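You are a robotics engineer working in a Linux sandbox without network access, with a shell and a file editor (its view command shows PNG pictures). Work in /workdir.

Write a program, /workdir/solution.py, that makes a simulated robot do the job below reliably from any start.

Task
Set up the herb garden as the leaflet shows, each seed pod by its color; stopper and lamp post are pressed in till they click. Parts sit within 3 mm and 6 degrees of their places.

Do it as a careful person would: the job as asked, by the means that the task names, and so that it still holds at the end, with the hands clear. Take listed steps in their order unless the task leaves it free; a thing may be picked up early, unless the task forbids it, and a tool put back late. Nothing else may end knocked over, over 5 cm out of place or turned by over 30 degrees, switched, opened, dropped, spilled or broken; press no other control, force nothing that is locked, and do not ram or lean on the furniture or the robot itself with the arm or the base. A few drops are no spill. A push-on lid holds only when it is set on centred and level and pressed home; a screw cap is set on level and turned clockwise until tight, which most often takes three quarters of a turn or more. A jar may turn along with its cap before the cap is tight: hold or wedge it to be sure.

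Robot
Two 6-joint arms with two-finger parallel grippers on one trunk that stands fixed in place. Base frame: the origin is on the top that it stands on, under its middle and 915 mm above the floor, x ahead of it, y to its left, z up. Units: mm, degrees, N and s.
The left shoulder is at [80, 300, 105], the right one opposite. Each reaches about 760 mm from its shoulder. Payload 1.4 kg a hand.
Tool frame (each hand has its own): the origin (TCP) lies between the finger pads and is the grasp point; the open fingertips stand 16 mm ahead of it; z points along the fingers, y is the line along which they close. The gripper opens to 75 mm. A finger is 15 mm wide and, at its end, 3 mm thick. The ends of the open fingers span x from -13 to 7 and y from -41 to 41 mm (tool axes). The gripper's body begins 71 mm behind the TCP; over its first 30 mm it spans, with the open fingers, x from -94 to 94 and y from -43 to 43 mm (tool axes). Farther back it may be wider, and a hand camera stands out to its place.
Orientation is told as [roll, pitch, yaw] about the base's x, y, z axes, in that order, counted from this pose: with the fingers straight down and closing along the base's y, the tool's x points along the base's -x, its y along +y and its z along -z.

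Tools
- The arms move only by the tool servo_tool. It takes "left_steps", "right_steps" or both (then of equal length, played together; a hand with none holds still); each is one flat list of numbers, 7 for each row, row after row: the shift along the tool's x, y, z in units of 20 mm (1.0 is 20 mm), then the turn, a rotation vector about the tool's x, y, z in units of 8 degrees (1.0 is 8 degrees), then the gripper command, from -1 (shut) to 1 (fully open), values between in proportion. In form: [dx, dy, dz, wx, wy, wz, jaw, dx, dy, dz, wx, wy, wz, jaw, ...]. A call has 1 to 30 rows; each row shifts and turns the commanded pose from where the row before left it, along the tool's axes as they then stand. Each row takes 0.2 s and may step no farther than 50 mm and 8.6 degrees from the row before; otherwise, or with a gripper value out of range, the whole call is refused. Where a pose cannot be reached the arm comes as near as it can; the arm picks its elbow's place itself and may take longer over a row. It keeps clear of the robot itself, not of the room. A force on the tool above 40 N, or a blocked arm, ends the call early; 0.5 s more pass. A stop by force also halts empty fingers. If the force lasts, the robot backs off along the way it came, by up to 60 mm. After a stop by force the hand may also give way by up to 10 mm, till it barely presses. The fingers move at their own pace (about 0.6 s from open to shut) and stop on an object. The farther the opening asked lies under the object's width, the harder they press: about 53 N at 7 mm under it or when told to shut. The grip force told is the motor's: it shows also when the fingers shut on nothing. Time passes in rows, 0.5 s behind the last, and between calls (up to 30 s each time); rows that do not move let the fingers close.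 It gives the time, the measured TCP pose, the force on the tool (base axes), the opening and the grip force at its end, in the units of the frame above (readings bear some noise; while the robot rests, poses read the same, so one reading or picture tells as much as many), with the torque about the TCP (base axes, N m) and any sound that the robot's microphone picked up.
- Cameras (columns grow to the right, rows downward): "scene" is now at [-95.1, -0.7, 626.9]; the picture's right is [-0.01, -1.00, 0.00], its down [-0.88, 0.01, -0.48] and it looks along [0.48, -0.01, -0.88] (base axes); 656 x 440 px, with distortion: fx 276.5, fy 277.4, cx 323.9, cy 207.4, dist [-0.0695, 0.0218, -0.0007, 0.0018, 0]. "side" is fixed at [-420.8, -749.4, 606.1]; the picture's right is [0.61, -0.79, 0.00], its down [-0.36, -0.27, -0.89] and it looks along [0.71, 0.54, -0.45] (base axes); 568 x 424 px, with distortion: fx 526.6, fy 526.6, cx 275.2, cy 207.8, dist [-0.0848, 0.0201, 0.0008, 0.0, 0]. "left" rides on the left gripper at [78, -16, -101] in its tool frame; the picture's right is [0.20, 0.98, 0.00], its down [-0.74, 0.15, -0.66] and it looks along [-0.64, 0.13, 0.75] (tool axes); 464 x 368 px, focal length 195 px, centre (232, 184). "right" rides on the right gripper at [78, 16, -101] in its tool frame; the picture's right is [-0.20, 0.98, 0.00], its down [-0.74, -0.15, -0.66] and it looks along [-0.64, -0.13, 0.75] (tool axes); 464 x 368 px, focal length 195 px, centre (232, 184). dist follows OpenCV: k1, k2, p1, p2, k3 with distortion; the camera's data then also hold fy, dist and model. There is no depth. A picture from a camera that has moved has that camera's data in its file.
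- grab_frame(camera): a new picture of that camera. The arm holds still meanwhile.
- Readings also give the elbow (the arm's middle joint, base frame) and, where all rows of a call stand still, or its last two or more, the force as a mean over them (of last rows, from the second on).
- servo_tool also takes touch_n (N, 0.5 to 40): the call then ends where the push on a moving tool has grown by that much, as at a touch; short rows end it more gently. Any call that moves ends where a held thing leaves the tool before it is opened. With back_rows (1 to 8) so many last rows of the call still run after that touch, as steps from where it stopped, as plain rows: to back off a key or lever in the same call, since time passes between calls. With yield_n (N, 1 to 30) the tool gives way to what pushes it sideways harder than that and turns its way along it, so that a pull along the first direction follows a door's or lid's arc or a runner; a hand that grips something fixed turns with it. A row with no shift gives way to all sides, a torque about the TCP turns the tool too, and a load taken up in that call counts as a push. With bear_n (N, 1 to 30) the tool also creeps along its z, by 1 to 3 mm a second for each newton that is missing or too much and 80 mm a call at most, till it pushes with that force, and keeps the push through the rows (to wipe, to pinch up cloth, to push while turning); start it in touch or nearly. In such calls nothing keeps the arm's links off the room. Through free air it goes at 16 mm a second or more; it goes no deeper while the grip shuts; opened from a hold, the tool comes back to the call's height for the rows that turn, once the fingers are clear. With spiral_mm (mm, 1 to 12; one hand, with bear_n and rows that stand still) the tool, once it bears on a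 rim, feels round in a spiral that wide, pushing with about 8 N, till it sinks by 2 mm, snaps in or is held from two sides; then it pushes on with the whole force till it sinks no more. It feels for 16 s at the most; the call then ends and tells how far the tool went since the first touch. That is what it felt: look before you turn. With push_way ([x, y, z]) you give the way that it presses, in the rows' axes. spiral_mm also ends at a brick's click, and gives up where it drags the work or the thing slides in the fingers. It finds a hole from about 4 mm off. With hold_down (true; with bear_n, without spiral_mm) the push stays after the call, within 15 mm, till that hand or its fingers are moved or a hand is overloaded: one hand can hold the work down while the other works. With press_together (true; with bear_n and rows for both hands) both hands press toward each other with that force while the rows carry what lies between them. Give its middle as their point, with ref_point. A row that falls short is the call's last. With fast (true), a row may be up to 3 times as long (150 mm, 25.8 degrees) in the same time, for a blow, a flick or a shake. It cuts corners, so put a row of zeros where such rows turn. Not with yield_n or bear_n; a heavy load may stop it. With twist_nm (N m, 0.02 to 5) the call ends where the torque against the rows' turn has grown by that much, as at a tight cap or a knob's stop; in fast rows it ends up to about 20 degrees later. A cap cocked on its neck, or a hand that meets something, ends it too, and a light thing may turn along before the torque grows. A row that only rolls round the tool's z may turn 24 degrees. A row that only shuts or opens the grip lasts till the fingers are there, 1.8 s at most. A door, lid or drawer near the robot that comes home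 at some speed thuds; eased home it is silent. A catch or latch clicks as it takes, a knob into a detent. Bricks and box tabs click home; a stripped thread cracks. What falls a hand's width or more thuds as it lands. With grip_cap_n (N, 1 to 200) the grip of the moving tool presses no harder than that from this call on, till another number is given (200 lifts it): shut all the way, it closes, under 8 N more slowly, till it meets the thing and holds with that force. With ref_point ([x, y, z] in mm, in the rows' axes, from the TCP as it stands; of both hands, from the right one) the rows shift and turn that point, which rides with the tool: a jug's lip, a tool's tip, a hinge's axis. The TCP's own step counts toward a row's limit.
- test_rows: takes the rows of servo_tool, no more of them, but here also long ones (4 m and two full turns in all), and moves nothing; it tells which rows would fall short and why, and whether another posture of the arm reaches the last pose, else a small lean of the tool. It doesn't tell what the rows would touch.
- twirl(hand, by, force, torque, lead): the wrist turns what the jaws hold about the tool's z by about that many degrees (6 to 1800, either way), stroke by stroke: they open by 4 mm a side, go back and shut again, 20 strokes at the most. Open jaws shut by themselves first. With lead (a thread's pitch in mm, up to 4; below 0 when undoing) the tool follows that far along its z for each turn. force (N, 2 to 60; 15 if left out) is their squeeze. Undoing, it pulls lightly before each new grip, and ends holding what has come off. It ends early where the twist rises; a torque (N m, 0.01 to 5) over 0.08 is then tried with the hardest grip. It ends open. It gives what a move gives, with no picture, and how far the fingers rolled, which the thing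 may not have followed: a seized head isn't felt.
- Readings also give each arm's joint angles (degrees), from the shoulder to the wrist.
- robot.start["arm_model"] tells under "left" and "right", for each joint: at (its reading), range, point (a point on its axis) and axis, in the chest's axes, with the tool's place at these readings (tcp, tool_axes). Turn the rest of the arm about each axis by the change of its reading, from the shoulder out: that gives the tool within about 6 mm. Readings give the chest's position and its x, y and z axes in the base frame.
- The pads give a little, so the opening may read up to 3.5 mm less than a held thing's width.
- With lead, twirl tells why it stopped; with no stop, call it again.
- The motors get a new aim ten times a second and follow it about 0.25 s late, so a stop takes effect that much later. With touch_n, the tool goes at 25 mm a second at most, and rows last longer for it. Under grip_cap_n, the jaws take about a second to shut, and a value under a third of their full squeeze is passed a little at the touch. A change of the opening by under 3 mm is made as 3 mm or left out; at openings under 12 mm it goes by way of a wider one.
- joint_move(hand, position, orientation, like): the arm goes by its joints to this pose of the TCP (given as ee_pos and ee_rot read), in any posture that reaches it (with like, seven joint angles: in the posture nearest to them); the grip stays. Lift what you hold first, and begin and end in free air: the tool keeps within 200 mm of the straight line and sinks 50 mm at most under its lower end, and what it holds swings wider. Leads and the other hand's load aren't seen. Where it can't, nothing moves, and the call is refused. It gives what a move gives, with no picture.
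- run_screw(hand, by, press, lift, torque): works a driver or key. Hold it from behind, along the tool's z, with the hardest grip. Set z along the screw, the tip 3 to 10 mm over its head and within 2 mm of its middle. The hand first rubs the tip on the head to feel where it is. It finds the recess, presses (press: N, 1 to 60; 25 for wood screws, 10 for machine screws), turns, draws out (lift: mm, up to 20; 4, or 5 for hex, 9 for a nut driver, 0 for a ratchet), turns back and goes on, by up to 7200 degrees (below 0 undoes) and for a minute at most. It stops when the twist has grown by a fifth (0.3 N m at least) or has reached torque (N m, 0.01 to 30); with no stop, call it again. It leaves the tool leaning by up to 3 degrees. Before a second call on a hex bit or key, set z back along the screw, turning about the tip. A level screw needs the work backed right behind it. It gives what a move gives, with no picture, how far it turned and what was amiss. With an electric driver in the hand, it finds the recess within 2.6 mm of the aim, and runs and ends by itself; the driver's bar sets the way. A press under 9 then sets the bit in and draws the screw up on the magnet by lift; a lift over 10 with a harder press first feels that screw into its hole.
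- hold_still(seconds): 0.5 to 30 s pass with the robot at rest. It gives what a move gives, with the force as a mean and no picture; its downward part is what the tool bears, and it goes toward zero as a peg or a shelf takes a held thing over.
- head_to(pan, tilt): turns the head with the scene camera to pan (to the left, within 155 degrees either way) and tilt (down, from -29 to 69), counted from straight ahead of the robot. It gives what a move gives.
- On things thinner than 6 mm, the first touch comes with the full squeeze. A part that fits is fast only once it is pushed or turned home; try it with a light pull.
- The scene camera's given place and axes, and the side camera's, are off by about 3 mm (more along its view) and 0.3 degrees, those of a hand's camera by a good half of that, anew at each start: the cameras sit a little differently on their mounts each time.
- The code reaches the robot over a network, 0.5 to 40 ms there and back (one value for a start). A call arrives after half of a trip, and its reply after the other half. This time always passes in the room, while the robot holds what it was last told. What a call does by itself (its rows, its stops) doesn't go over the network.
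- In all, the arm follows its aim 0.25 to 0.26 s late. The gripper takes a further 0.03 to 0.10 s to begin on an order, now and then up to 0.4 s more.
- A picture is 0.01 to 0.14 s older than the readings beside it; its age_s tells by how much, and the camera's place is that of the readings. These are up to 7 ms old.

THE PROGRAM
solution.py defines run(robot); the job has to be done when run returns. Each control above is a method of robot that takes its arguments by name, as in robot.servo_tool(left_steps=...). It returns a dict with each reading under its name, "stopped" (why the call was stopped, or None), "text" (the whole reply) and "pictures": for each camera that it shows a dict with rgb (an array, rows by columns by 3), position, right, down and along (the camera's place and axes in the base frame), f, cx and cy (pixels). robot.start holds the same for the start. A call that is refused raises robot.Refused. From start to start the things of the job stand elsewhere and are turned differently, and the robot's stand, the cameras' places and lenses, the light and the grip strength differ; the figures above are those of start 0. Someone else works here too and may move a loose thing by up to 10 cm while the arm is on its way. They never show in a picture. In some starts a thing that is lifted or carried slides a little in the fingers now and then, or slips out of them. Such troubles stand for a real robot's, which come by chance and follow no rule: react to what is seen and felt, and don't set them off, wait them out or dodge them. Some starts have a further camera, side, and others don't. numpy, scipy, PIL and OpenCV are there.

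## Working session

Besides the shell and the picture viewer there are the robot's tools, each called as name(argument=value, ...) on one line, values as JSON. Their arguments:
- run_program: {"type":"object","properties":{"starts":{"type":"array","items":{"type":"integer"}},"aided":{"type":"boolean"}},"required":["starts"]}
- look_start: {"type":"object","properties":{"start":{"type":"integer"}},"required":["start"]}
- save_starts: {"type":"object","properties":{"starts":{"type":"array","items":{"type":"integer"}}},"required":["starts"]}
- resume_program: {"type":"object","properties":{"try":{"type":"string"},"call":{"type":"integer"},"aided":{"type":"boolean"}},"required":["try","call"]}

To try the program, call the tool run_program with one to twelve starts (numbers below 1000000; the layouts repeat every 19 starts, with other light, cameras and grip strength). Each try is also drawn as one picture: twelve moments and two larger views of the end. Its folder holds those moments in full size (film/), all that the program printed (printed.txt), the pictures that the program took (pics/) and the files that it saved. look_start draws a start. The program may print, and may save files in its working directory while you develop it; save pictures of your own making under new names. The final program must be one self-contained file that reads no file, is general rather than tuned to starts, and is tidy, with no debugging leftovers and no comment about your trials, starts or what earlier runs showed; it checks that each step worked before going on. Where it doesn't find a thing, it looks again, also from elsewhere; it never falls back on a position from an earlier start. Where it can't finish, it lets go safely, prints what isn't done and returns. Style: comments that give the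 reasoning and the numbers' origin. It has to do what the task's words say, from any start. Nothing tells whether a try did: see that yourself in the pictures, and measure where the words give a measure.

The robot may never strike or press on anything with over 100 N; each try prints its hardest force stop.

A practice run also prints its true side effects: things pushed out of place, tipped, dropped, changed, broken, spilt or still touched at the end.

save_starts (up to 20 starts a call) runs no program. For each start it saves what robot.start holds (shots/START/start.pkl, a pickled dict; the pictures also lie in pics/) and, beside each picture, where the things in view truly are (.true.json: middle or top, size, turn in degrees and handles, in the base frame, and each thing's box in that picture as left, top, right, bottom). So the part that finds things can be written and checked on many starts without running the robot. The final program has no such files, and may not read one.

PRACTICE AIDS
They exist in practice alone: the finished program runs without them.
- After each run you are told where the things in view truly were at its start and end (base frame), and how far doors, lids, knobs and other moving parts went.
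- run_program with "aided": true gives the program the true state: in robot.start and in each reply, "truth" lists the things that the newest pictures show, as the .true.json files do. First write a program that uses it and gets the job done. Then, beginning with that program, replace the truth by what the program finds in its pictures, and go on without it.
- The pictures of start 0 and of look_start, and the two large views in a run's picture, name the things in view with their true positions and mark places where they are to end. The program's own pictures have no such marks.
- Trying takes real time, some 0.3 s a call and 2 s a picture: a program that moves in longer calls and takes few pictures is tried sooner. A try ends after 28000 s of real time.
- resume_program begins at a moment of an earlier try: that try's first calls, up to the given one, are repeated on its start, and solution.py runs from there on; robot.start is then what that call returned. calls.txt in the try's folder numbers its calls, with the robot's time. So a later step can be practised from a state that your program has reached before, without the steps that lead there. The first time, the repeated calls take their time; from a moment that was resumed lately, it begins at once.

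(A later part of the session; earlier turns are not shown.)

```bash
cd /workdir; cat src/a_geometry.py src/b_shapes.py
```

```text
"""Sets up the herb garden: pump, deck, dipstick, stopper, pods, domes, post, hood.

The arms' readings are millimetres and degrees off, and the fits are about a
millimetre, so the cameras do the measuring. Every thing is a few simple blocks
whose outlines are fitted to the edges in the pictures. One Kalman filter keeps
the poses of all things, hands and cameras, so that a held part is known relative
to its seat. Each part is then looked at, gripped, lined up over its seat, lowered
by feel, let go and looked at again.

Units are mm, degrees and N. Poses are 4 x 4 matrices. A thing's own frame has its
origin in the middle of its foot, x toward its back, y to its left and z up.
"""
import functools
import itertools
from typing import NamedTuple

import cv2
import numpy as np
from scipy.spatial import ConvexHull
from scipy.spatial.transform import Rotation

UP = np.array([0., 0., 1.])
HAND_DOWN = np.diag([-1., 1., -1., 1.])  # the tool's axes at roll = pitch = yaw = 0
SIGN, OTHER = {'left': 1, 'right': -1}, {'left': 'right', 'right': 'left'}
inv = np.linalg.inv


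# ------------------------------------------------------------------ geometry

def length(v):
    return np.linalg.norm(v, axis=-1)


def unit(v):
    return v / np.maximum(length(v), 1e-9)[..., None]


def frame(place=(0, 0, 0), turn=(0, 0, 0)):
    """The pose at a place, turned by a rotation vector."""
    pose = np.eye(4)
    pose[:3, :3] = cv2.Rodrigues(np.radians(np.array(turn, float)))[0]
    pose[:3, 3] = place
    return pose


def flat(x=0, y=0, z=0, yaw=0):
    return frame((x, y, z), (0, 0, yaw))


def from_axes(place, axes):
    """The pose with these three axes, which may be rounded."""
    u, _, vt = np.linalg.svd(np.transpose(axes))
    pose = frame(place)
    pose[:3, :3] = u @ vt
    return pose


def six(pose):
    """Place and rotation vector of a pose, or of each of a stack of poses."""
    turn = Rotation.from_matrix(pose[..., :3, :3]).as_rotvec(degrees=True)
    return np.concatenate([pose[..., :3, 3], turn], -1)


def nudge(step):
    """The inverse of six()."""
    return frame(step[:3], step[3:])


def at(pose, points):
    """Points of a frame, told in the frame that its pose is given in."""
    points = np.asarray(points, float)
    moved = points @ np.swapaxes(pose[..., :3, :3], -1, -2)
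    return moved + (pose[..., None, :3, 3] if points.ndim > 1 else pose[..., :3, 3])


def skew(v):
    return np.array([[0, -v[2], v[1]], [v[2], 0, -v[0]], [-v[1], v[0], 0]])


def adjoint(pose):
    """Turns a small step of a frame into the same motion told in the outer frame."""
    turn = pose[:3, :3]
    return np.block([[turn, np.radians(skew(pose[:3, 3]) @ turn)], [0 * turn, turn]])


def yaw_of(pose):
    return np.degrees(np.arctan2(pose[1, 0], pose[0, 0]))


def tilt_of(pose):
    return np.degrees(np.arccos(np.clip(pose[2, 2], -1, 1)))


def wrap(angle, period=360):
    return (angle + period / 2) % period - period / 2


def raised(pose, height):
    return flat(z=height) @ pose


def hand_pose(place, yaw, lean):
    """A hand that heads along yaw, its fingers leaning forward from straight down."""
    return flat(*place, yaw) @ frame(turn=(0, -lean, 0)) @ HAND_DOWN


# -------------------------------------------------------------------- shapes

class Block:
    """An upright block with rounded corners, or a hole of that shape.

    half: half its size along x and y. edges: which outlines show in pictures, of
    t(op), b(ottom) and s(ides); a capital adds those within the silhouette. taper: how
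    much narrower its foot is. tone: its colour. shade: 1 if it is always lighter than
    what lies beside it, -1 if darker.
    """

    def __init__(self, half, heights, middle=(0, 0), radius=0, bevel=0, taper=0, edges='tbs',
                 hole=False, solid=True, tone=None, shade=0):
        self.half, self.middle = np.array(half, float), np.array([*middle, 0.])
        self.bottom, self.top = heights
        self.radius, self.bevel, self.taper, self.edges = radius, bevel, taper, edges
        self.hole, self.solid, self.tone, self.shade = hole, solid and not hole, tone, shade
        self.core = np.array([*self.half - radius, 0])
        self.slope = taper / (self.top - self.bottom)
        self.spacing = np.clip(self.half.sum() / 14, 2, 8)
        # Points and outward normals round the block: a side and a corner at a time.
        points, normals = [], []
        for quarter, corner in enumerate(self.core * [(1, 1, 0), (-1, 1, 0), (-1, -1, 0), (1, -1, 0)]):
            out, along = flat(yaw=90 * quarter)[:3, :2].T
            for share in self.shares(2 * abs(self.core @ along)):
                points.append(corner + radius * out - along * share * 2 * abs(self.core @ along))
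                normals.append(out)
            for share in self.shares(radius * np.pi / 2):
                normals.append(flat(yaw=90 * (quarter + share))[:3, 0])
                points.append(corner + radius * normals[-1])
        self.rim, self.normals = np.array(points) + self.middle, np.array(normals)
        # Bounding planes (normal, offset), to tell what the block hides.
        around = np.array([flat(yaw=yaw)[:3, 0] for yaw in np.arange(0, 360, 22.5 if radius > 4 else 90)])
        offsets = around @ self.middle + abs(around) @ self.core + radius - self.slope * self.top
        self.planes = np.vstack([np.c_[around - self.slope * UP, offsets],
                                 [*UP, self.top], [*-UP, -self.bottom]])

    def shares(self, span):
        count = int(span / self.spacing + .5)
        return (np.arange(count) + .5) / max(count, 1)

    def outline(self, eye):
        """Points of the edges that face an eye: place, direction, outward normal, shade."""
        found = [(np.zeros((0, 3)),) * 3 + (np.zeros(0),)]
        side = unit(self.normals - self.slope * UP) * (-1 if self.hole else 1)
        along = np.cross(UP, self.normals)
        for key, height, cap, inset in (('t', self.top, UP, 0), ('b', self.bottom, -UP, self.taper)):
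            if key in self.edges.lower():
                points = self.rim - inset * self.normals + height * UP
                sight = unit(eye - points)
                cap_shows, side_shows = sight @ cap > 0, (sight * side).sum(1) > 0
                crease = cap_shows & side_shows
                out = unit(np.cross(along, sight))
                out *= np.sign((out * (cap + side)).sum(1))[:, None]
                # A bevel draws the outline in from the sharp corner.
                points = points + self.bevel * (np.where(crease[:, None], unit(cap + side), out) - cap - side)
                keep = cap_shows | side_shows if key.upper() in self.edges else cap_shows != side_shows
                found.append((points[keep], along[keep], out[keep], np.where(crease, 0, self.shade)[keep]))
        shares = self.shares(self.top - self.bottom)[:, None] if 's' in self.edges.lower() else []
        for hand in (1, -1) if len(shares) else ():
            # The upright line at which the line of sight grazes the block.
            head = self.middle + self.top * UP
            out = unit(np.cross(UP, eye - head)) * hand
            for _ in range(3):
                corner = head + np.sign(out) * self.core
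                sight = (eye - corner) * [1, 1, 0]
                cosine = (self.radius + self.slope * (eye - corner)[2]) / max(length(sight), 1e-6)
                out = unit(cosine * unit(sight) + hand * np.sqrt(max(0, 1 - cosine ** 2)) * np.cross(UP, unit(sight)))
            if abs(cosine) < 1:
                down = (self.bottom - self.top) * UP - self.taper * out
                found.append((corner + self.radius * out + shares * down, unit(down) + 0 * shares,
                              out + 0 * shares, np.full(len(shares), self.shade)))
        beside = (eye - self.middle) * [1, 1, 0]
        if 'S' in self.edges and (abs(beside[:2]) > self.half + .2 * length(beside)).all():
            corner = self.middle + np.sign(beside) * (self.core + .7 * self.radius) + self.top * UP
            found.append((corner + shares * (self.bottom - self.top) * UP, UP + 0 * shares,
                          unit(np.cross(UP, beside)) + 0 * shares, np.zeros(len(shares))))
        return [np.concatenate(column) for column in zip(*found)]

    def holds(self, other):
        return self.distance(other.middle + UP * (other.bottom + other.top) / 2) < 0

    def distance(self, points):
        """How far points lie outside the block (below zero: inside)."""
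        past = abs(points - self.middle) - self.core
        aside = length(np.maximum(past[..., :2], 0)) + np.minimum(past[..., :2].max(-1), 0) - self.radius
        above = np.maximum(points[..., 2] - self.top, self.bottom - points[..., 2])
        return np.hypot(np.maximum(aside, 0), np.maximum(above, 0)) + np.minimum(np.maximum(aside, above), 0)


def disc(radius, heights, middle=(0, 0), **look):
    return Block((radius, radius), heights, middle, radius, **look)


def behind(planes, eye, points, depth):
    """Which points an eye sees only through more than this depth of a convex body."""
    rays = points - eye
    rate = rays @ planes[:, :3].T
    cross = (planes[:, 3] - planes[:, :3] @ eye) / np.where(abs(rate) < 1e-9, 1e-9, rate)
    enter = np.where(rate < 0, cross, 0).max(1).clip(0)
    leave = np.where(rate >= 0, cross, 1).min(1).clip(max=1)
    return (leave - enter) * length(rays) > depth


# The kit's sizes were measured by fitting these outlines to close-up pictures from
# many sides. The leaflet gives the order of the steps and each pod's hole.
TRAY_TOP = 9  # of the mat and the board that the parts are laid out on
TANK_FLOOR, TANK_TOP, CRADLE_X, SOCKET_X = 8, 76, 30, 82.3
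DECK_TOP, POD_RING, POD_FLOOR, POD_TOP, POST_TOP = 5, 33.2, 40, 47, 190
SLEEVE_X = 104.8
POD_HOLES = {'green': (-30, 70), 'red': (-30, 0), 'yellow': (-30, -70),
             'purple': (26, 45), 'blue': (26, -45)}
STOPPER_HOLE, DIPSTICK_HOLE = (44, 88), (44, -88)
STANDS = {'dipstick': (78, 40), 'post': (78.2, 110.2)}  # sleeves on the mat that hold these upright

SHAPES = {
    'tank': [
        Block((69.5, 115), (0, TANK_TOP), radius=4, bevel=1, edges='ts', solid=False, tone='white'),
        Block((66.6, 112.1), (TANK_FLOOR, TANK_TOP), bevel=1, edges='t', hole=True),
        Block((19.8, 24), (TANK_FLOOR, 13.2), (CRADLE_X, 0), edges='tb', solid=False, shade=-1),
        Block((16.7, 20.9), (TANK_FLOOR, 13.2), (CRADLE_X, 0), edges='tb', hole=True),
        Block((11.8, 17.1), (0, 75.4), (SOCKET_X, 0), edges='ts', solid=False),
        Block((7.5, 12.5), (20, 75.4), (SOCKET_X, 0), edges='T', hole=True, shade=1),
        *(Block((1.5, 115), (0, TANK_TOP), (x, 0), edges='') for x in (68, -68)),
        *(Block((69.5, 1.5), (0, TANK_TOP), (0, y), edges='') for y in (113.5, -113.5))],
    'mat': [
        Block((110, 140), (0, 8.3), radius=15, edges='t', solid=False, tone='mat'),
        disc(10.9, (TRAY_TOP, 27.2), STANDS['dipstick']),
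        Block((12.5, 17.4), (TRAY_TOP, 33.5), STANDS['post'])],
    'board': [Block((135, 150), (0, 7.2), radius=15, edges='t', solid=False, tone='wood')],
    'pump': [
        Block((16.7, 19.7), (0, 33.6), radius=2.6, bevel=2.6, tone='black', shade=-1),
        disc(5, (33.6, 46), bevel=1.8, tone='blue')],
    'deck': [
        Block((65, 110), (0, DECK_TOP), edges='tb', tone='slate'),
        *(disc(15.3, (0, DECK_TOP), place, edges='Tb', hole=True, tone='slate') for place in POD_HOLES.values()),
        disc(10.7, (0, DECK_TOP), STOPPER_HOLE, edges='tb', hole=True),
        disc(5.3, (0, DECK_TOP), DIPSTICK_HOLE, edges='tb', hole=True),
        Block((24.1, 4.4), (DECK_TOP, 23), (25.7, 0), radius=1.5, bevel=1.5, edges='ts')],
    'dipstick': [
        disc(8, (50, 66), bevel=1, tone='orange'),
        disc(4.3, (0, 50), edges='s', tone='white')],
    'stopper': [
        disc(13, (6.3, 10), bevel=.3, edges='tb', tone='teal'),
        disc(7.9, (10, 23), bevel=1, edges='ts'),
        disc(8.9, (0, 6.3), bevel=1, edges='bs')],
    'post': [Block((7, 12), (0, POST_TOP), radius=1, bevel=1, edges='tbS')],
    'hood': [
        Block((37.6, 100), (0, 11), (37.6, 0), radius=20, bevel=1.6, edges='tb', tone='white'),
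        Block((40.5, 15), (11, 26.3), (52.2, 0), radius=1.5, bevel=1.5, edges='ts'),
        Block((12, 17.3), (0, 34), (SLEEVE_X, 0))],
    'dome': [
        disc(15, (0, 28.3), bevel=10, edges='t', tone='glass'),
        disc(15, (0, 18), edges='bs', tone='glass')],
    **{colour + ' pod': [
        disc(19.1, (POD_RING, 46.6), bevel=.3, tone=colour),
        disc(15.4, (POD_FLOOR, 44.8), edges='T', hole=True),
        disc(14.1, (0, POD_RING), bevel=.5, taper=2, edges='bs', tone='black', shade=-1)]
       for colour in POD_HOLES}}


def hand_hulls(opening, side):
    """Corners of the two fingers, the gripper's body and its camera, in the tool frame.

    The finger's wedge was measured in pictures of one hand taken by the other.
    """
    finger = np.array([(7, 0, 16), (-3, 0, 16), (7, 3, 16), (-3, 3, 16), (7, 0, -70), (7, 26, -62),
                       (7, 26, -70), (-98, 0, -47), (-98, 0, -65), (-98, 26, -55)]) + (0, opening / 2, 0)
    body = np.array(list(itertools.product((-98, 7), (-48, 48), (-62, -170))))
    camera = np.array(list(itertools.product((7, 100), (-25, 25), (-88, -125))))
    return [finger, finger * (1, -1, 1), body, camera + (0, -16 if side == 'left' else 16, 0)]
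```

```bash
cd /workdir; cat src/c_view.py
```

```text
# ------------------------------------------------------------------ pictures

# Colours in View.image's channels, less the counter's colour, which takes out the
# exposure and the colour cast. They are medians over pictures under many lights.
TONES = {'white': (0, -.09, -.14), 'black': (-1.2, -.05, -.12), 'slate': (-.6, -.06, -.12),
         'steel': (-.2, -.02, -.1), 'glass': (-.2, -.02, -.1), 'mat': (-.35, -.22, -.02),
         'wood': (-.32, .22, .32), 'teal': (-.63, -.73, -.49), 'orange': (-.36, .35, .38),
         'green': (-.76, -.5, .13), 'red': (-.95, .87, .36), 'yellow': (-.33, .12, .65),
         'purple': (-.74, .33, -.33), 'blue': (-.7, -.36, -.51)}


def blurred(image, sigma):
    return cv2.GaussianBlur(image, (0, 0), sigma)


class View:
    """A picture, prepared for finding edges and colours. Points are in the camera's frame."""

    def __init__(self, picture):
        self.told = from_axes(picture['position'], [picture['right'], picture['down'], picture['along']])
        self.focal = np.array([picture['f'], picture.get('fy', picture['f'])])
        self.centre = np.array([picture['cx'], picture['cy']]) - .5
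        self.dist = picture.get('dist')
        self.rgb = picture['rgb']
        self.size = np.array(self.rgb.shape[1::-1])
        # Logarithms make an edge equally strong in sun and shade. The three channels
        # are lightness, red against green, and yellow against blue.
        logs = np.log(blurred(self.rgb.astype(np.float32), .6) + 25)
        self.image = logs @ np.array([[.3, 1, .4], [.5, -1, .4], [.2, 0, -.8]], np.float32)
        self.counter = None  # the counter's colour, once it has been read off
        self.maps = {}
        self.fits = {}  # for each fitted thing: how clearly its edges show, and how many points

    def confirms(self, *things):
        """Whether things fit better than by chance, which favours short outlines."""
        fits = np.array([self.fits[thing] for thing in things if thing in self.fits]).reshape(-1, 2)
        count = fits[:, 1].sum()
        return fits.prod(1).sum() > .2 * count + .7 * np.sqrt(count)

    def pixels(self, points):
        x, y = (points[..., i] / np.maximum(points[..., 2], 1) for i in (0, 1))
        if self.dist is not None:
            k1, k2, p1, p2, _ = self.dist
            r2 = np.minimum(x * x + y * y, 4)
            gain = 1 + k1 * r2 + k2 * r2 * r2
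            x, y = (x * gain + 2 * p1 * x * y + p2 * (r2 + 2 * x * x),
                    y * gain + 2 * p2 * x * y + p1 * (r2 + 2 * y * y))
        return np.stack([x, y], -1) * self.focal + self.centre

    def shows(self, points):
        pixels = self.pixels(points)
        return ((pixels > 4) & (pixels < self.size - 5)).all(-1) & (points[..., 2] > 20)

    def lookup(self, pixels):
        """Row and column of the nearest pixels, to index a map with."""
        index = np.clip(pixels + .5, 0, self.size - 1).astype(int)
        return index[..., 1], index[..., 0]

    def edge_map(self, blur):
        """How clearly an edge faces each of eight ways at each pixel; 0 on speckle."""
        if blur not in self.maps:
            image = blurred(self.image, blur / 2)
            dx, dy = (cv2.Sobel(image, -1, *way) * max(1, blur / 2) / 8 for way in ((1, 0), (0, 1)))
            rise = np.array([length(dx * np.cos(a) + dy * np.sin(a)) for a in np.arange(8) * np.pi / 8], np.float32)
            rise -= np.roll(rise, 4, 0)
            self.maps[blur] = np.array([blurred(layer / (abs(layer) + .04), blur * .7) for layer in rise])
        return self.maps[blur]

    def tone_map(self, tone):
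        """How well each pixel has a colour, from 0 to 1. Strong colours vary more."""
        if tone not in self.maps:
            mean = np.array(TONES[tone])
            spread = np.array([.35, 0, 0]) + np.array([0, 1, 1]) * (.07 + .25 * length(mean[1:]))
            self.maps[tone] = np.exp(-length((self.image - self.counter - mean) / spread) ** 2 / 2)
        return self.maps[tone]

    def edginess(self, outline, pixels, blur):
        """How clearly an edge runs along an outline at each of these pixels."""
        way = np.round(np.arctan2(outline.normals[:, 1], outline.normals[:, 0]) * 8 / np.pi).astype(int) % 8
        return self.edge_map(blur)[(way, *self.lookup(pixels))]

    def likeness(self, outline, pixels, blur):
        """How much the picture looks like an outline at these pixels, in edges and colour."""
        score = self.edginess(outline, pixels, blur)
        for tone in set(outline.tones) - {''}:
            own = outline.tones == tone
            step = (1 + blur) * outline.normals[own]
            inside, outside = (self.tone_map(tone)[self.lookup(pixels[..., own, :] + way * step)] for way in (-1, 1))
            score[..., own] = score[..., own] * (.4 + .6 * inside) + .5 * (inside - outside) + .3 * (inside - .5)
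        return score

    def crossings(self, outline, reach):
        """Offsets and strengths of the edges that cross the normals of an outline."""
        offsets = np.arange(-reach - 1, reach + 1.01, .5)
        normals, profile = outline.normals[:, None], 0
        for aside in (-1.2, 0, 1.2):
            grid = outline.pixels[:, None] + offsets[:, None] * normals + aside * normals[..., ::-1] * (1, -1)
            profile += cv2.remap(self.image, grid.astype(np.float32), None, cv2.INTER_CUBIC,
                                 borderMode=cv2.BORDER_REPLICATE) / 3
        change = profile[:, 2:] - profile[:, :-2]
        rise = length(change) * (change[..., 0] * outline.shades[:, None] <= 0)
        before, here, after = rise[:, :-2], rise[:, 1:-1], rise[:, 2:]
        peak = (here > before) & (here >= after) & (here > .015)
        # A parabola through three samples places the peak between them.
        places = offsets[2:-2] + (before - after) / 4 / np.where(peak, before - 2 * here + after, -1)
        return places, np.where(peak, here / (here + .05), 0)


class Outline:
    """The edges of a shape that a camera can see, at a pose in the camera's frame."""

    def __init__(self, view, blocks, pose, screens=()):
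        eye = inv(pose)[:3, 3]
        columns = []
        for block in blocks:
            points, along, out, shades = block.outline(eye)
            keep = np.ones(len(points), bool)
            for other in blocks:
                if other.solid and other is not block and not (block.hole and other.holds(block)):
                    keep &= ~behind(other.planes, eye, points, 1.5 + 2 * other.bevel)
            extra = np.full(len(points), block.spacing), np.full(len(points), block.tone or '', 'U8')
            columns.append([column[keep] for column in (points, along, out, shades, *extra)])
        self.view = view
        self.points, self.along, self.out, self.shades, self.spacings, self.tones = map(np.concatenate, zip(*columns))
        self.place(pose)
        self.whole = self.weights.sum()
        if screens:
            self.keep(in_sight(view, screens, at(pose, self.points)))
            self.place(pose)

    def keep(self, chosen):
        for name in ('points', 'along', 'out', 'shades', 'spacings', 'tones'):
            setattr(self, name, getattr(self, name)[chosen])

    def place(self, pose):
        """Projects the points, and notes how their pixels move with a step of the pose."""
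        seen = at(pose, self.points)
        self.pixels = self.view.pixels(seen)
        shift = np.stack([(self.view.pixels(seen + .1 * axis) - self.pixels) / .1 for axis in pose[:3, :3].T], -1)
        self.motion = np.concatenate([shift, np.radians(np.cross(self.points[:, None], shift))], -1)
        along, out = ((shift @ way[..., None])[..., 0] for way in (self.along, self.out))
        across = unit(along)[:, ::-1] * (1, -1)
        self.normals = across * np.sign((across * out).sum(1))[:, None]
        # Points less than 3 pixels apart tell much the same, so they share one weight.
        self.weights = np.minimum(length(along) * self.spacings / 3, 1)


def in_sight(view, screens, points):
    """Which points are in the picture and not hidden. A screen is (planes, depth)."""
    clear = view.shows(points)
    for planes, depth in screens:
        clear[clear] = ~behind(planes, np.zeros(3), points[clear], depth)
    return clear
```

```bash
cd /workdir; cat src/d_world.py
```

```text
# ----------------------------------------------------------------- the world

def spreads(shift, height, tilt, yaw):
    return np.array([shift, shift, height, tilt, tilt, yaw], float)


class Node:
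    """A frame whose pose within its parent is estimated: a thing, a hand or a camera."""

    def __init__(self, name, slot, parent, local):
        self.name, self.slot, self.parent, self.local = name, slot, parent, local
        self.blocks = SHAPES.get(name, [])
        self.round = name.split()[-1] in ('pod', 'dome', 'stopper', 'dipstick')
        self.located = False
        self.basis = np.eye(6)  # turns the node's six unknowns into a step of its pose

    def shift(self, step):
        self.local = self.local @ nudge(step)

    @property
    def pose(self):
        return self.local if self.parent is None else self.parent.pose @ self.local

    @property
    def place(self):
        return self.pose[:3, 3]

    @property
    def lineage(self):
        return [self] + (self.parent.lineage if self.parent else [])

    @property
    def radius(self):
        return max(length(block.rim).max() for block in self.blocks)


class Joints(Node):
    """An arm's tool frame. Its six unknowns are the errors of the joints' readings."""

    def __init__(self, name, slot, parent, local):
        super().__init__(name, slot, parent, local)
        self.arm, self.errors, self.read = None, np.zeros(6), local

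    def shift(self, step):
        self.errors = self.errors + step
        self.local, jacobian, _ = self.arm.forward(self.arm.joints + self.errors)
        self.basis = np.kron(np.eye(2), self.local[:3, :3].T) @ jacobian


class Estimate:
    """A Kalman filter over a tree of frames. Its state is a small step of each."""

    def __init__(self):
        self.nodes, self.covariance = [], np.zeros((0, 0))

    def add(self, name, parent=None, local=np.eye(4), spread=np.zeros(6), kind=Node):
        count = len(self.covariance)
        self.nodes.append(kind(name, slice(count, count + 6), parent, local))
        self.covariance = np.pad(self.covariance, (0, 6))
        self.loosen(self.nodes[-1], spread)
        return self.nodes[-1]

    def loosen(self, node, spread, axes=np.eye(4)):
        """Admits that a node may have moved, along axes given in its own frame."""
        step = adjoint(axes) * spread
        self.covariance[node.slot, node.slot] += step @ step.T

    def fade(self, node, share):
        """Keeps only a share of what is known of a node's step from its parent."""
        node.local = nudge(share * six(node.local))
        self.covariance[node.slot] *= share
        self.covariance[:, node.slot] *= share

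    def put(self, node, parent, local, spread):
        """Forgets a node's pose and begins anew."""
        self.fade(node, 0)
        node.parent, node.local, node.located = parent, local, True
        self.loosen(node, spread)

    def relative(self, node, other):
        """How the state moves a node against another, in the node's own axes."""
        rows, back = np.zeros((6, len(self.covariance))), inv(node.pose)
        for sign, chain in ((1, node.lineage), (-1, other.lineage if other else [])):
            for link in chain:
                rows[:, link.slot] += sign * adjoint(back @ link.pose) @ link.basis
        return rows

    def doubt(self, node, other):
        """The standard deviations of a node's pose against another."""
        rows = self.relative(node, other)
        return np.sqrt(np.diag(rows @ self.covariance @ rows.T).clip(0))

    def attach(self, node, parent):
        """From now on a node rides with another."""
        change = np.eye(len(self.covariance))
        change[node.slot] = self.relative(node, parent)
        self.covariance = change @ self.covariance @ change.T
        node.parent, node.local = parent, inv(parent.pose) @ node.pose if parent else node.pose

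    def update(self, rows, noise, information, evidence):
        """Takes in evidence on rows @ state + noise, given in information form."""
        prior = rows @ self.covariance @ rows.T + noise
        gain = self.covariance @ rows.T @ inv(np.eye(len(rows)) + information @ prior)
        step = gain @ evidence
        self.covariance -= gain @ information @ rows @ self.covariance
        self.covariance = (self.covariance + self.covariance.T) / 2
        for node in self.nodes:
            node.shift(step[node.slot])

    def constrain(self, node, other, mark, other_mark, spread):
        """Takes in that a frame marked on a node meets one marked on another, along its own axes."""
        information = np.diag(1 / np.square(spread))
        offset = six(inv(node.pose @ mark) @ other.pose @ other_mark)
        self.update(adjoint(inv(mark)) @ self.relative(node, other), np.zeros((6, 6)), information, information @ offset)


class World(Estimate):
    """Where the things, hands and cameras are, as far as the pictures have shown."""

    def __init__(self, start, arms):
        super().__init__()
        self.arms, self.random = arms, np.random.default_rng(0)
        self.told, self.cameras, self.hands, self.counter = {}, {}, {}, {}
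        self.told['scene'] = self.add('told')
        # The cameras' errors are the ones that the robot's description gives.
        self.cameras['scene'] = self.add('camera', self.told['scene'], spread=spreads(2.5, 4, .3, .3))
        self.mounts = {}
        for side, arm in arms.items():
            # A hand's error has a lasting part and a part that changes with the posture.
            self.told[side] = self.add('joints', None, arm.pose, np.array([.7, .7, .7, 1.5, 1.5, 1.5]), Joints)
            self.told[side].arm = arm
            lasting = self.add('twist', self.told[side], spread=spreads(2.5, 2.5, 1.5, 2))
            self.hands[side] = self.add('hand', lasting, spread=self.SWAY)
            self.mounts[side] = inv(arm.read) @ View(start['pictures'][side]).told
            self.cameras[side] = self.add('camera', self.hands[side], self.mounts[side], spreads(1.4, 2.2, .2, .2))
        self.things = [self.add(name) for name in [*SHAPES, *['dome'] * 4]]

    SWAY = spreads(2, 2, .5, .5)

    def __getitem__(self, name):
        return next(thing for thing in self.things if thing.name == name)

    @property
    def known(self):
        return [thing for thing in self.things if thing.located]

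    def follow_arms(self):
        """Takes over the arms' readings. A hand's error drifts as the arm travels."""
        for side, arm in self.arms.items():
            way = six(inv(self.told[side].read) @ arm.pose)
            self.told[side].read = arm.pose
            self.told[side].shift(0)
            share = np.exp(-(length(way[:3]) + 4 * length(way[3:])) / 400)
            self.fade(self.hands[side], share)
            self.loosen(self.hands[side], self.SWAY * np.sqrt(1 - share ** 2))

    def joints_for(self, side, poses):
        """The joint angles to be read when a hand truly has these poses, and the misses."""
        arm, told = self.arms[side], self.told[side]
        poses = poses @ inv(self.hands[side].pose) @ told.pose
        return arm.solve(arm.forward(arm.solve(poses, spare=-3)[0] - told.errors)[0])

    def hand_at(self, side, joints):
        """Where a hand truly is at these joint angles."""
        told = self.told[side]
        return self.arms[side].forward(joints + told.errors)[0] @ inv(told.pose) @ self.hands[side].pose

    def open(self, camera, picture):
        """Makes a view of a picture, and notes where its camera was."""
        view = View(picture)
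        view.camera, view.name = self.cameras[camera], camera
        if camera == 'scene':
            self.told[camera].local = view.told
            self.loosen(view.camera, spreads(.2, .2, .03, .03))
        else:
            self.arms[camera].settle(view.told @ inv(self.mounts[camera]))
        self.follow_arms()
        bare = np.mgrid[0:450:15, -600:600:15, :1].reshape(3, -1).T.astype(float)
        for thing in self.known:
            bare = bare[thing.blocks[0].distance(at(inv(thing.pose), bare)) > 15]
        bare = at(inv(view.camera.pose), bare)
        bare = bare[in_sight(view, self.screens(view), bare)]
        if len(bare) > 60 or camera not in self.counter:
            self.counter[camera] = np.median(view.image[view.lookup(view.pixels(bare))], 0)
        view.counter = self.counter[camera]
        return view

    def robot_hulls(self, side, joints=None):
        """Corners of the convex pieces of an arm, as it stands or at these joint angles."""
        arm = self.arms[side]
        joints = arm.joints if joints is None else joints
        hand, pivots = self.hand_at(side, joints), arm.forward(joints)[2]
        ball = unit(np.array([way for way in itertools.product((-1., 0, 1), repeat=3) if any(way)]))
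        links = [np.vstack([pivots[a] + radius * ball, pivots[b] + radius * ball])
                 for a, b, radius in ((0, 2, 55), (2, 3, 45), (3, 5, 45))]
        return [at(hand, hull) for hull in hand_hulls(arm.width, side)] + links

    def screens(self, view, apart=None):
        """What may hide things in a view, as planes in the camera's frame."""
        eye, found = view.camera.pose, []
        for side in self.arms:
            for hull in self.robot_hulls(side):
                planes = ConvexHull(at(inv(eye), hull)).equations * (1, 1, 1, -1)
                planes[:, 3] += 2  # the hull's own edge must not be taken for a thing's
                if (planes[:, 3] < 0).any():  # else the camera is inside it
                    found.append((planes, 0))
        for thing in self.known:
            pose = inv(eye) @ thing.pose
            for block in thing.blocks:
                if block.solid and thing is not apart:
                    normals = block.planes[:, :3] @ pose[:3, :3].T
                    found.append((np.c_[normals, block.planes[:, 3] + normals @ pose[:3, 3]], 1.5 + 2 * block.bevel))
        return found

    def outline(self, view, thing):
        return Outline(view, thing.blocks, inv(view.camera.pose) @ thing.pose, self.screens(view, thing))

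    def observe(self, view):
        """Fits all things in a view: first the well known ones together, then the others singly."""
        tank = self['tank']
        loose = [thing for thing in self.known if self.doubt(thing, tank)[:2].max() > 3 or thing.parent in self.hands.values()]
        settled = [thing for thing in self.known if thing not in loose]
        if not self.align(view, settled) and view.name != 'scene':
            self.refit(view, settled, self.hands[view.name], 2 * self.SWAY)
        for thing in sorted(loose, key=lambda thing: -thing.radius):
            self.align(view, [thing])

    def refit(self, view, things, node, spread):
        """Tries whether things fit if a node is farther off than thought."""
        covariance = self.covariance.copy()
        self.loosen(node, spread)
        if not self.align(view, things):
            self.covariance = covariance

    def align(self, view, things, again=True):
        """Fits the outlines of things to a view's edges, learns from it and tells whether they fit."""
        outlines = {thing: self.outline(view, thing) for thing in things}
        outlines = {thing: line for thing, line in outlines.items() if line.weights.sum() > max(5, line.whole / 10)}
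        if not outlines:
            return False
        poses = [inv(view.camera.pose) @ thing.pose for thing in outlines]
        lines = list(outlines.values())
        # Each thing has seven unknowns: a step of its pose, and how far its edges seem
        # to lie outside it, as blur and glare make them do. A fit is never perfect, so
        # each view adds an error of its own, of about a tenth of a pixel.
        rows = np.vstack([np.pad(self.relative(thing, view.camera), ((0, 1), (0, 0))) for thing in outlines])
        noise = np.diag(np.concatenate([[*[.08 + .1 * pose[2, 3] / view.focal[0]] * 3, .1, .1, .1, .25]
                                        for pose in poses]) ** 2)
        prior = rows @ self.covariance @ rows.T + noise
        steps = self.guess(view, lines, prior)
        moved = max(length(line.motion @ step[:6]).mean() for line, step in zip(lines, steps))
        for width in (1.8, 1.2, .8):
            information, evidence = np.zeros_like(prior), np.zeros_like(steps)
            matches = []
            for line, pose, step in zip(lines, poses, steps):
                line.place(pose @ nudge(step[:6]))
                slope = np.c_[(line.normals[:, None] @ line.motion)[:, 0], np.ones(len(line.points))]
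                places, strengths = view.crossings(line, round(2 * width) + 1)
                matches.append((slope, places + (slope[:, :6] @ step[:6])[:, None], strengths))
            for _ in range(4):
                for i, (line, (slope, places, strengths)) in enumerate(zip(lines, matches)):
                    misses = places - (slope @ steps[i])[:, None]
                    pull = strengths / (1 + (misses / width) ** 2) ** 2
                    best = np.arange(len(pull)), pull.argmax(1)
                    weights = line.weights * pull[best]
                    # An edge is placed to 0.3 pixels, but a long one no better than 40 points.
                    weights *= min(1, 40 / max(weights.sum(), 1)) / .3 ** 2
                    information[7 * i:7 * i + 7, 7 * i:7 * i + 7] = slope.T @ (weights[:, None] * slope)
                    evidence[i] = slope.T @ (weights * places[best])
                steps = (prior @ np.linalg.solve(np.eye(len(prior)) + information @ prior, evidence.ravel())).reshape(-1, 7)
        fits = {thing: (np.average(view.edginess(line, line.pixels, 1), weights=line.weights), line.weights.sum())
                for thing, line in outlines.items()}
        view.fits.update(fits)
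        if not view.confirms(*things):
            return False  # any few that seem to fit do so by chance
        trusted = np.repeat([score > FAINT for score, _ in fits.values()], 7)
        covariance = self.covariance.copy()
        self.update(rows, noise, information * trusted, evidence.ravel() * trusted)
        if again and moved > 3:
            # What hides what has changed with so long a step: fit once more from here.
            self.covariance = covariance
            return self.align(view, things, again=False)
        return True

    def guess(self, view, lines, prior):
        """The steps that put outlines roughly on their edges, found by trying many."""
        sizes, ways = np.linalg.eigh(prior)
        root = ways * np.sqrt(sizes.clip(0))
        stride = 1 + sum(len(line.points) for line in lines) // 400
        motions = [line.motion @ root[7 * i:7 * i + 6] for i, line in enumerate(lines)]
        # Only the few ways that shift pixels noticeably need to be tried.
        flow = np.concatenate(motions).reshape(-1, len(root))
        shifts, ways = np.linalg.eigh(flow.T @ flow / len(flow) * 2)
        ways = ways[:, shifts > .4 ** 2][:, -6:]
        if not ways.size:
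            return np.zeros((len(lines), 7))
        reach = np.sqrt(shifts[-ways.shape[1]:])
        tries = self.random.normal(size=(int(np.clip(150 * np.prod(reach.clip(1)), 150, 2500)), len(reach))) * 1.3
        tries[0] = 0
        for blur in (3, 2, 1, 1):
            if blur == 1 or reach[-1] > blur:
                score = -(tries ** 2).sum(1) / 2
                total = sum(line.weights.sum() for line in lines)
                for line, motion in zip(lines, motions):
                    pixels = line.pixels + np.moveaxis(motion @ ways @ tries.T, -1, 0)
                    score += view.likeness(line, pixels, blur) @ line.weights * min(1, 30 / total)
                best = tries[np.argsort(-score)[:8]]
                jitter = self.random.normal(size=(30, *best.shape)) * np.minimum(.6 * blur / reach, .5)
                tries = np.vstack([best, *(best + jitter)])
        return (root @ ways @ best[0]).reshape(-1, 7)

    def support(self, places):
        """The height at which a loose thing stands at each of these places."""
        heights = np.zeros(len(places))
        for name, height in (('mat', TRAY_TOP), ('board', TRAY_TOP)):
            tray = self[name]
            if tray.located:
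                heights[tray.blocks[0].distance(at(inv(tray.pose), np.c_[places[:, :2], 3 + 0 * heights])) < 0] = height
        return heights

    def search(self, view, thing, centre, reach, yaw=0, swing=90):
        """The likeliest upright pose of a thing within reach of a place, and its score."""
        back = inv(view.camera.pose)
        scale = length(at(back, centre)) / view.focal[0]  # mm a pixel
        coarse = int(np.clip(thing.radius / scale / 10, 1, 5))
        step = 1.6 * coarse * scale
        turn = 0 if thing.round else min(np.degrees(step / thing.radius), 12)
        grid = np.arange(-reach, reach, step)
        tries = np.array(list(itertools.product(grid, grid, np.arange(-swing, swing, turn) if turn else [0])))
        tries = tries[length(tries[:, :2]) < reach] + (*centre[:2], yaw)
        jitter = np.array([step, step, turn]) / 2
        others = [other for other in self.known if other is not thing and other.name not in BESIDE]
        for blur in (coarse, (coarse + 1) // 2, 1, 1):
            feet = np.c_[tries[:, :2], self.support(tries) * (thing.name not in ('mat', 'board'))]
            keep = (feet[:, 0] > 100) & (feet[:, 0] < 560) & view.shows(at(back, feet))
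            for other in others:
                keep &= other.blocks[0].distance(at(inv(other.pose), feet) * (1, 1, 0) + (0, 0, other.blocks[0].top)) > 6
            tries, feet = tries[keep], feet[keep]
            if not len(tries):
                return None, 0
            # An outline changes slowly with the pose, so tries that lie near share one.
            scores = np.zeros(len(tries))
            _, groups = np.unique(np.round(tries / (.25 * scale * view.focal[0], .25 * scale * view.focal[0], 20)), axis=0, return_inverse=True)
            for group in range(groups.max() + 1):
                chosen = np.flatnonzero(groups == group)
                middle = back @ flat(*feet[chosen].mean(0), tries[chosen, 2].mean())
                line = Outline(view, thing.blocks, middle)
                line.keep(slice(None, None, 1 + len(line.points) // (60 if blur > 1 else 150)))
                line.place(middle)
                spin = np.exp(1j * np.radians(tries[chosen, 2:])) * (line.points[:, 0] + 1j * line.points[:, 1])
                points = at(back, np.stack(np.broadcast_arrays(spin.real, spin.imag, line.points[:, 2]), -1) + feet[chosen, None])
                scores[chosen] = view.likeness(line, view.pixels(points), blur) * view.shows(points) @ line.weights / line.weights.sum()
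            order = np.argsort(-scores)[:25]
            found = flat(*feet[order[0]], tries[order[0], 2]), scores[order[0]]
            tries = np.vstack([tries[order], *(tries[order] + self.random.normal(size=(25, len(order), 3)) * jitter)])
            jitter = jitter / 2
        return found


FAINT, CLEAR = .25, .35
BESIDE = ('mat', 'board')
```

```bash
cd /workdir; cat src/e_arm.py src/f_gardener.py
```

```text
# ---------------------------------------------------------------------- arms

class Arm:
    """One arm's kinematics and motions, in terms of the angles that it reads.

    Each joint is a spring that drags its link against dry friction, so a link stays
    put while its command is within a band round it. The figures were measured by
    pressing on the counter and by watching small steps with the hand's camera.
    """

    JOINTS = [0, 1, 3, 4, 5, 6]  # the third of the seven told joints does not exist
    STIFFNESS = np.radians([80, 80, 80, 10, 10, 10])  # N m a degree
    BACKLASH = np.array([.15, 0, 0, 0, .1, .1])  # gravity takes it out of the three others

    def __init__(self, robot, side):
        self.robot, self.side = robot, side
        model = robot.start['arm_model'][side]
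        chest = from_axes(robot.start['chest position'], robot.start['chest axes'])
        self.zero = np.array(model['at'])[self.JOINTS]
        self.limits = np.array(model['range'])[self.JOINTS].T
        self.axes = unit(np.array(model['axis'])[self.JOINTS]) @ chest[:3, :3].T
        self.pivots = at(chest, np.array(model['point'])[self.JOINTS])
        self.tool = chest @ from_axes(model['tcp'], model['tool_axes'])
        self.twists = np.zeros((6, 4, 4))
        for twist, axis, pivot in zip(self.twists, self.axes, self.pivots):
            twist[:3] = np.c_[skew(axis), np.cross(pivot, axis)]
        self.joints, self.clicked = self.zero, False
        self.take(robot.start)
        self.aim = self.read  # the commanded pose, which the rows step on from
        self.jaw, self.push = 1., np.zeros(6)
        # The friction bands' middles and half widths are kept up to date as it moves.
        self.middle, self.band = np.zeros(6), np.array([.45, .9, .8, .7, .8, .55])

    def take(self, reply):
        """Notes the readings of a reply."""
        turn = Rotation.from_euler('xyz', reply[self.side + '_ee_rot'], degrees=True)
        self.settle(frame(reply[self.side + '_ee_pos'], turn.as_rotvec(degrees=True)) @ HAND_DOWN)
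        self.width = reply[self.side + '_width']
        self.clicked |= 'snap' in reply['text'] or 'click' in reply['text']
        self.force = np.array(reply.get(self.side + '_mean force', reply[self.side + '_contact_force']))

    def settle(self, read):
        """Notes the read pose. The motors' angles follow from it finer than they are told."""
        motors = self.solve(read, spare=None)[0]
        self.joints = np.clip(self.joints, motors - self.BACKLASH, motors + self.BACKLASH)
        self.read, self.pose = read, self.forward(self.joints)[0]

    def forward(self, joints):
        """Tool poses, Jacobians and pivots for one set or a stack of joint angles."""
        angle = np.radians(joints - self.zero)[..., None, None]
        turns = np.eye(4) + np.sin(angle) * self.twists + (1 - np.cos(angle)) * (self.twists @ self.twists)
        links = np.stack(list(itertools.accumulate(np.moveaxis(turns, -3, 0), np.matmul)), -3)
        pose = links[..., 5, :, :] @ self.tool
        axes = (links[..., :3, :3] @ self.axes[..., None])[..., 0]
        pivots = (links[..., :3, :3] @ self.pivots[..., None])[..., 0] + links[..., :3, 3]
        shifts = np.radians(np.cross(axes, pose[..., None, :3, 3] - pivots))
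        return pose, np.swapaxes(np.concatenate([shifts, axes], -1), -1, -2), pivots

    def solve(self, poses, spare=2.5):
        """Joint angles for one pose or a stack, and by how much they miss (mm + degrees).

        Each joint keeps spare degrees from its limit, where the place is kept and the
        orientation gives way. Without spare, the posture next to the present one is meant.
        """
        goals = poses.reshape(-1, 4, 4)
        joints = np.tile(self.joints, (len(goals), 1))
        if spare is not None:
            # Start from the elbow-up posture that is turned toward the goal.
            wrists = at(goals, at(inv(self.tool), self.pivots[5])) - self.pivots[0]
            bearing = np.degrees(np.arctan2(wrists[:, 1], wrists[:, 0]))
            heading = np.degrees(np.arctan2(-goals[:, 0, 1], goals[:, 1, 1]))
            joints[:] = [0, 15, 70, 55, 90, 0]
            joints[:, 0] = bearing * self.axes[0, 2]
            joints[:, 5] = np.clip(wrap(bearing - heading), -100, 100) * (self.axes[5] @ self.tool[:3, 2])
        low, high = (-360, 360) if spare is None else self.limits + [[spare], [-spare]]
        weight = np.array([1, 1, 1, .5, .5, .5])
        for _ in range(40):
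            pose, jacobian, _ = self.forward(joints)
            error = six(goals @ inv(pose))
            error[:, :3] = goals[:, :3, 3] - pose[:, :3, 3]
            step = np.zeros_like(joints)
            for _ in range(2):
                free = ~((joints <= low) & (step < 0) | (joints >= high) & (step > 0))
                rows = jacobian * weight[:, None] * free[:, None]
                normal = rows.swapaxes(1, 2) @ rows + 1e-3 * np.eye(6)
                step = np.linalg.solve(normal, rows.swapaxes(1, 2) @ (error * weight)[..., None])[..., 0]
            joints = np.clip(joints + step * 15 / np.maximum(abs(step).max(1), 15)[:, None], low, high)
            if abs(step).max() < .003:
                break
        miss = length(error[:, :3]) + length(error[:, 3:])
        return joints.reshape(poses.shape[:-2] + (6,)), miss.reshape(poses.shape[:-2])

    def sweep(self, start, end):
        """Joint angles from one posture to another, easing in and out."""
        way = self.forward(np.linspace(start, end, 9))[0]
        steps = six(inv(way[:-1]) @ way[1:])
        count = int(max(length(steps[:, :3]).sum() / 25, length(steps[:, 3:]).sum() / 4.5)) + 2
        share = (1 - np.cos(np.linspace(0, np.pi, count + 1)[1:, None])) / 2
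        return start + share * (end - start)

    def follow(self, path, push=None):
        """Moves through joint angles, leading each joint by its friction.

        A joint that is not to move is commanded to the middle of its band, where the
        command's jitter cannot shift it. With push, the springs are wound up as well.
        """
        way, anchor, orders = np.zeros(6), self.joints, []
        for joints in path:
            moved = abs(joints - anchor) > .1
            way, anchor = np.where(moved, np.sign(joints - anchor), way), np.where(moved, joints, anchor)
            orders.append(joints + self.middle + way * self.band)
        if push is not None:
            orders = orders + np.linspace(self.push, push + np.zeros(6), len(path) + 1)[1:]
        self.push = np.zeros(6) + (0 if push is None else push)
        driven = abs(path[-1] - [self.joints, *path][-4:][0]) > .4
        self.joints = path[-1] - way  # so that the links end trailing their motors
        reply = self.command(self.forward(np.array(orders))[0])
        if push is None and not reply['stopped']:
            short = np.clip(path[-1] - self.joints, -.6, .6) * driven
            self.middle = np.clip(self.middle + .3 * short, -1.5, 1.5)
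            self.band = np.clip(self.band + .2 * way * short, .2, 2)
        return reply

    def wind_up(self, point, force):
        """How far the commands must lead the joints for a force at a point of the tool."""
        pose, jacobian, _ = self.forward(self.joints)
        wrench = np.r_[np.degrees(force), np.cross(pose[:3, :3] @ point, force)] / 1000
        return jacobian.T @ wrench / self.STIFFNESS

    def command(self, poses, **options):
        """Sends the commanded pose through these poses, and returns the last reply."""
        rows, aim = [], self.aim
        for pose in [*poses, poses[-1], poses[-1]]:  # two still rows let the arm come to rest
            # A row may step 50 mm and 8.6 degrees at most.
            way = six(inv(aim) @ pose)
            for left in range(int(max(length(way[:3]) / 48, length(way[3:]) / 8.3)) + 1, 0, -1):
                step = np.round(six(inv(aim) @ pose) / left, 6)
                aim = aim @ nudge(step)
                rows.append([*step[:3] / 20, *step[3:] / 8, self.jaw])
        for first in range(0, len(rows), 30):
            steps = np.ravel(rows[first:first + 30]).tolist()
            reply = self.robot.servo_tool(**{self.side + '_steps': steps}, **options)
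            self.take(reply)
            if reply['stopped'] or 'out of reach' in reply['text']:
                self.sync()
                return {**reply, 'stopped': reply['stopped'] or 'out of reach'}
        self.aim = aim
        return reply

    def sync(self):
        """Sets the commanded pose to the read one, where it is not known."""
        self.aim = self.read
        turn = Rotation.from_matrix((self.aim @ HAND_DOWN)[:3, :3]).as_euler('xyz', degrees=True)
        try:
            self.take(self.robot.joint_move(hand=self.side, position=self.aim[:3, 3].tolist(), orientation=turn.tolist()))
        except self.robot.Refused as refusal:
            print('The', self.side, 'arm goes on from where it is:', refusal)

    def grip(self, opening, **options):
        """Moves the fingers toward an opening in mm, with the arm relaxed."""
        relaxed = self.forward(self.joints + self.middle)[0]
        self.push = np.zeros(6)
        self.command([relaxed])
        self.set_jaw(opening)
        return self.command([relaxed], **options)

    def set_jaw(self, opening):
        """The opening that the fingers take up during the next motion."""
        self.jaw = float(np.clip(opening / 37.5 - 1, -1, 1))


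# ------------------------------------------------------- seeing and moving

BACK = 440  # the leaflet and other things that are not modelled stand behind this x


class Trouble(Exception):
    """Something did not work out."""


def edge_points(corners, spacing=9):
    """Points along the edges of a convex hull."""
    pairs = {tuple(sorted(pair)) for face in ConvexHull(corners).simplices for pair in itertools.combinations(face, 2)}
    return np.vstack([np.linspace(corners[a], corners[b], int(length(corners[a] - corners[b]) / spacing) + 2)
                      for a, b in sorted(pairs)])


class Gardener:
    """The robot's eyes and hands, in terms of where things truly are."""

    def __init__(self, robot):
        self.robot = robot
        self.arms = {side: Arm(robot, side) for side in SIGN}
        self.world = World(robot.start, self.arms)
        self.done = []

    def look(self, camera):
        """Takes a picture and learns from it."""
        view = self.world.open(camera, self.robot.grab_frame(camera=camera)['pictures'][camera])
        self.world.observe(view)
        return view

    def face(self, point):
        """Turns the head toward a point."""
        way = point - self.world.cameras['scene'].place * UP
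        self.robot.head_to(pan=float(np.clip(np.degrees(np.arctan2(way[1], way[0] + 150)), -60, 60)), tilt=52)

    def spot(self, view, thing, centre, reach):
        """Searches a view for a thing that stands loose. Returns whether it is found."""
        world, thing.located = self.world, False
        pose, score = world.search(view, thing, np.array(centre, float), reach)
        note('   spot', thing.name, '%.2f' % score, six(pose) if pose is not None else None)
        if score > CLEAR:
            if thing.round:  # its turn does not show, but it is laid out square to its tray
                pose = flat(*pose[:3, 3], yaw_of(world['board' if pose[1, 3] < 0 else 'mat'].pose))
            world.put(thing, None, pose, spreads(4, .3, .1, 0 if thing.round else 4))
            thing.located = world.align(view, [thing])
        return thing.located

    def survey(self):
        """Finds what can be seen from above, with the arms out of the way."""
        world = self.world
        for side, arm in self.arms.items():
            arm.sync()
            self.park(side)
        for side, tray in (('left', world['mat']), ('right', world['board'])):
            self.robot.head_to(pan=24 * SIGN[side], tilt=52)
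            view = self.look('scene')
            if not world['tank'].located:
                self.spot(view, world['tank'], (300, 0, 0), 300)
            self.spot(view, tray, (300, 380 * SIGN[side], 0), 300)
            names = [step.part for step in STEPS if step.side == side]
            for thing in sorted(world.things, key=lambda thing: -thing.radius):
                if thing.name in STANDS and thing.name in names:
                    world.put(thing, tray, flat(*STANDS[thing.name], TRAY_TOP), spreads(.5, .3, .5, 0 if thing.round else 1))
                elif thing.name in names:
                    self.spot(view, thing, tray.place, 220)
        self.robot.head_to(pan=0, tilt=52)

    def sightings(self, side, thing, near):
        """Looks for a thing from one place after another, pausing whenever it seems found."""
        if self.spot(self.look(side), thing, near, 130):
            yield
        self.park(side)
        self.face(near)
        if self.spot(self.look('scene'), thing, near, 250):
            yield
        for shift in ((0, 0, 0), (0, 90, 0), (0, -90, 0), (-90, 0, 0), (90, 0, 0)):
            self.watch(side, near * (1, 1, 0) + shift, 250, 60)
            if self.spot(self.look(side), thing, near, 250):
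                yield
        raise Trouble('the %s cannot be found' % thing.name)

    def hand(self, side):
        self.world.follow_arms()
        return self.world.hands[side].pose

    def held(self, side):
        return [thing for thing in self.world.known if thing.parent is self.world.hands[side]]

    def body(self, side, opening):
        """Points all over a hand and what it holds, in the tool frame."""
        points = [edge_points(hull) for hull in hand_hulls(opening, side)]
        for thing in self.held(side):
            points += [at(thing.local, block.rim[::2] + height * UP) for block in thing.blocks
                       for height in np.linspace(block.bottom, block.top, 2 + int((block.top - block.bottom) / 30))]
        return np.vstack(points)

    def clearance(self, poses, points, apart=(), hulls=()):
        """How far points that ride on each of these poses stay from things and convex hulls."""
        points = at(poses, points)
        room = points[..., 2].min(-1)
        for thing in self.world.known:
            if thing not in apart and thing.parent not in self.world.hands.values():
                local = at(inv(thing.pose), points)
                for block in thing.blocks:
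                    if block.solid:
                        room = np.minimum(room, block.distance(local).min(-1))
        for hull in hulls:
            planes = ConvexHull(hull).equations
            room = np.minimum(room, (points @ planes[:, :3].T + planes[:, 3]).max(-1).min(-1) - 15)
        return room

    def line(self, side, start, end, step):
        """Joint angles that take a hand along a straight line, without its start."""
        way = six(inv(start) @ end)
        count = int(max(length(way[:3]) / step, length(way[3:]) / min(step, 4))) + 1
        return self.world.joints_for(side, np.array([start @ nudge(way * (i + 1) / count) for i in range(count)]))[0]

    def glide(self, side, goals, step, push=None):
        """Moves a hand straight through some poses, by so many mm a row."""
        poses = [self.hand(side), *goals]
        self.arms[side].follow(np.vstack([self.line(side, a, b, step) for a, b in zip(poses, poses[1:])]), push)
        note('   glide', six(inv(goals[-1]) @ self.hand(side)), self.arms[side].force)

    def travel(self, side, goal):
        """Takes a hand up, across and down to a pose, as low as is safe."""
        arm, start = self.arms[side], self.hand(side)
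        points, hulls, plans = self.body(side, arm.width)[::2], self.world.robot_hulls(OTHER[side]), []
        for height in (0, 120, 150, 180, 220, 260, 300, 340, 380):
            up = self.line(side, start, raised(start, max(height - start[2, 3], 0)), 15)
            above = raised(goal, max(height - goal[2, 3], 0))
            across = arm.sweep(up[-1], self.world.joints_for(side, above)[0])
            room = self.clearance(self.world.hand_at(side, across), points, hulls=hulls).min()
            plans.append((min(room, 18), -height, np.vstack([up, across, self.line(side, above, goal, 12)])))
            if room > 18:
                break
        room, height, path = max(plans, key=lambda plan: plan[:2])
        reply = arm.follow(path)
        note('   travel', side, goal[:3, 3], 'room %.0f at %.0f' % (room, -height), six(inv(goal) @ self.hand(side)))
        if reply['stopped']:
            raise Trouble('the arm was stopped on its way: ' + reply['stopped'])

    def strain(self, side, poses):
        """A cost for poses that an arm reaches badly: out of reach, or near a joint's limit."""
        joints, miss = self.world.joints_for(side, poses)
        spare = np.minimum(*(abs(joints - limit) for limit in self.arms[side].limits)).min(-1)
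        return miss * 5 + (8 - spare).clip(0) + (joints[..., 5] / 50) ** 2

    def watch(self, side, point, distance, dip, hulls=()):
        """Brings a hand to where its camera sees a point from about this far, looking down by dip."""
        draw = functools.partial(self.world.random.uniform, size=400)
        out = point - self.arms[side].pivots[0]
        headings = np.degrees(np.arctan2(out[1], out[0])) + draw(-15, 50) * -SIGN[side]
        # The fingers hide what lies over 25 degrees from the tool's z, except to their sides.
        aside = draw(-.5, .5)
        sights = unit(np.c_[-draw(.1, .45) - 2 * (abs(aside) - .3).clip(0) * draw(0, 2), aside, 1 + 0 * aside])
        ranges = distance * draw(1, 2)
        targets = self.world.mounts[side][:3, 3] + sights * ranges[:, None]
        poses = np.array([hand_pose(point, heading, lean) @ frame(-target)
                          for heading, lean, target in zip(headings, draw(10, 55), targets)])
        points = self.body(side, self.arms[side].width)[::3]
        room = self.clearance(poses, points, hulls=[*hulls, *self.world.robot_hulls(OTHER[side])])
        costs = self.strain(side, poses) + (30 - room).clip(0) + (at(poses, points)[..., 0].max(1) - BACK).clip(0) + ranges / 20
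        costs += abs(np.degrees(np.arcsin((at(poses, self.world.mounts[side][:3, 3]) - point)[:, 2] / ranges)) - dip) / 3
        note('   watch cost %.1f room %.0f range %.0f' % (costs.min(), room[costs.argmin()], ranges[costs.argmin()]))
        self.travel(side, poses[costs.argmin()])

    def around(self, side, bearing, radius):
        """A pose high over everything, at a bearing outward from an arm's shoulder."""
        turn = flat(*self.arms[side].pivots[0, :2], yaw=bearing * SIGN[side])
        return turn @ hand_pose((radius, 0, 300), 0, 40)

    def bearing(self, side):
        out = self.hand(side)[:3, 3] - self.arms[side].pivots[0]
        return np.degrees(np.arctan2(out[1], out[0])) * SIGN[side]

    def park(self, side):
        """Swings an arm out to its side, where it hides nothing from the head's camera."""
        arm = self.arms[side]
        if self.bearing(side) < 95:
            self.travel(side, self.around(side, max(self.bearing(side), 0), 300))
        stops = [arm.joints, *arm.solve(np.array([self.around(side, 105, 300), self.around(side, 105, 430)]))[0]]
        arm.follow(np.vstack([arm.sweep(a, b) for a, b in zip(stops, stops[1:])]))
```

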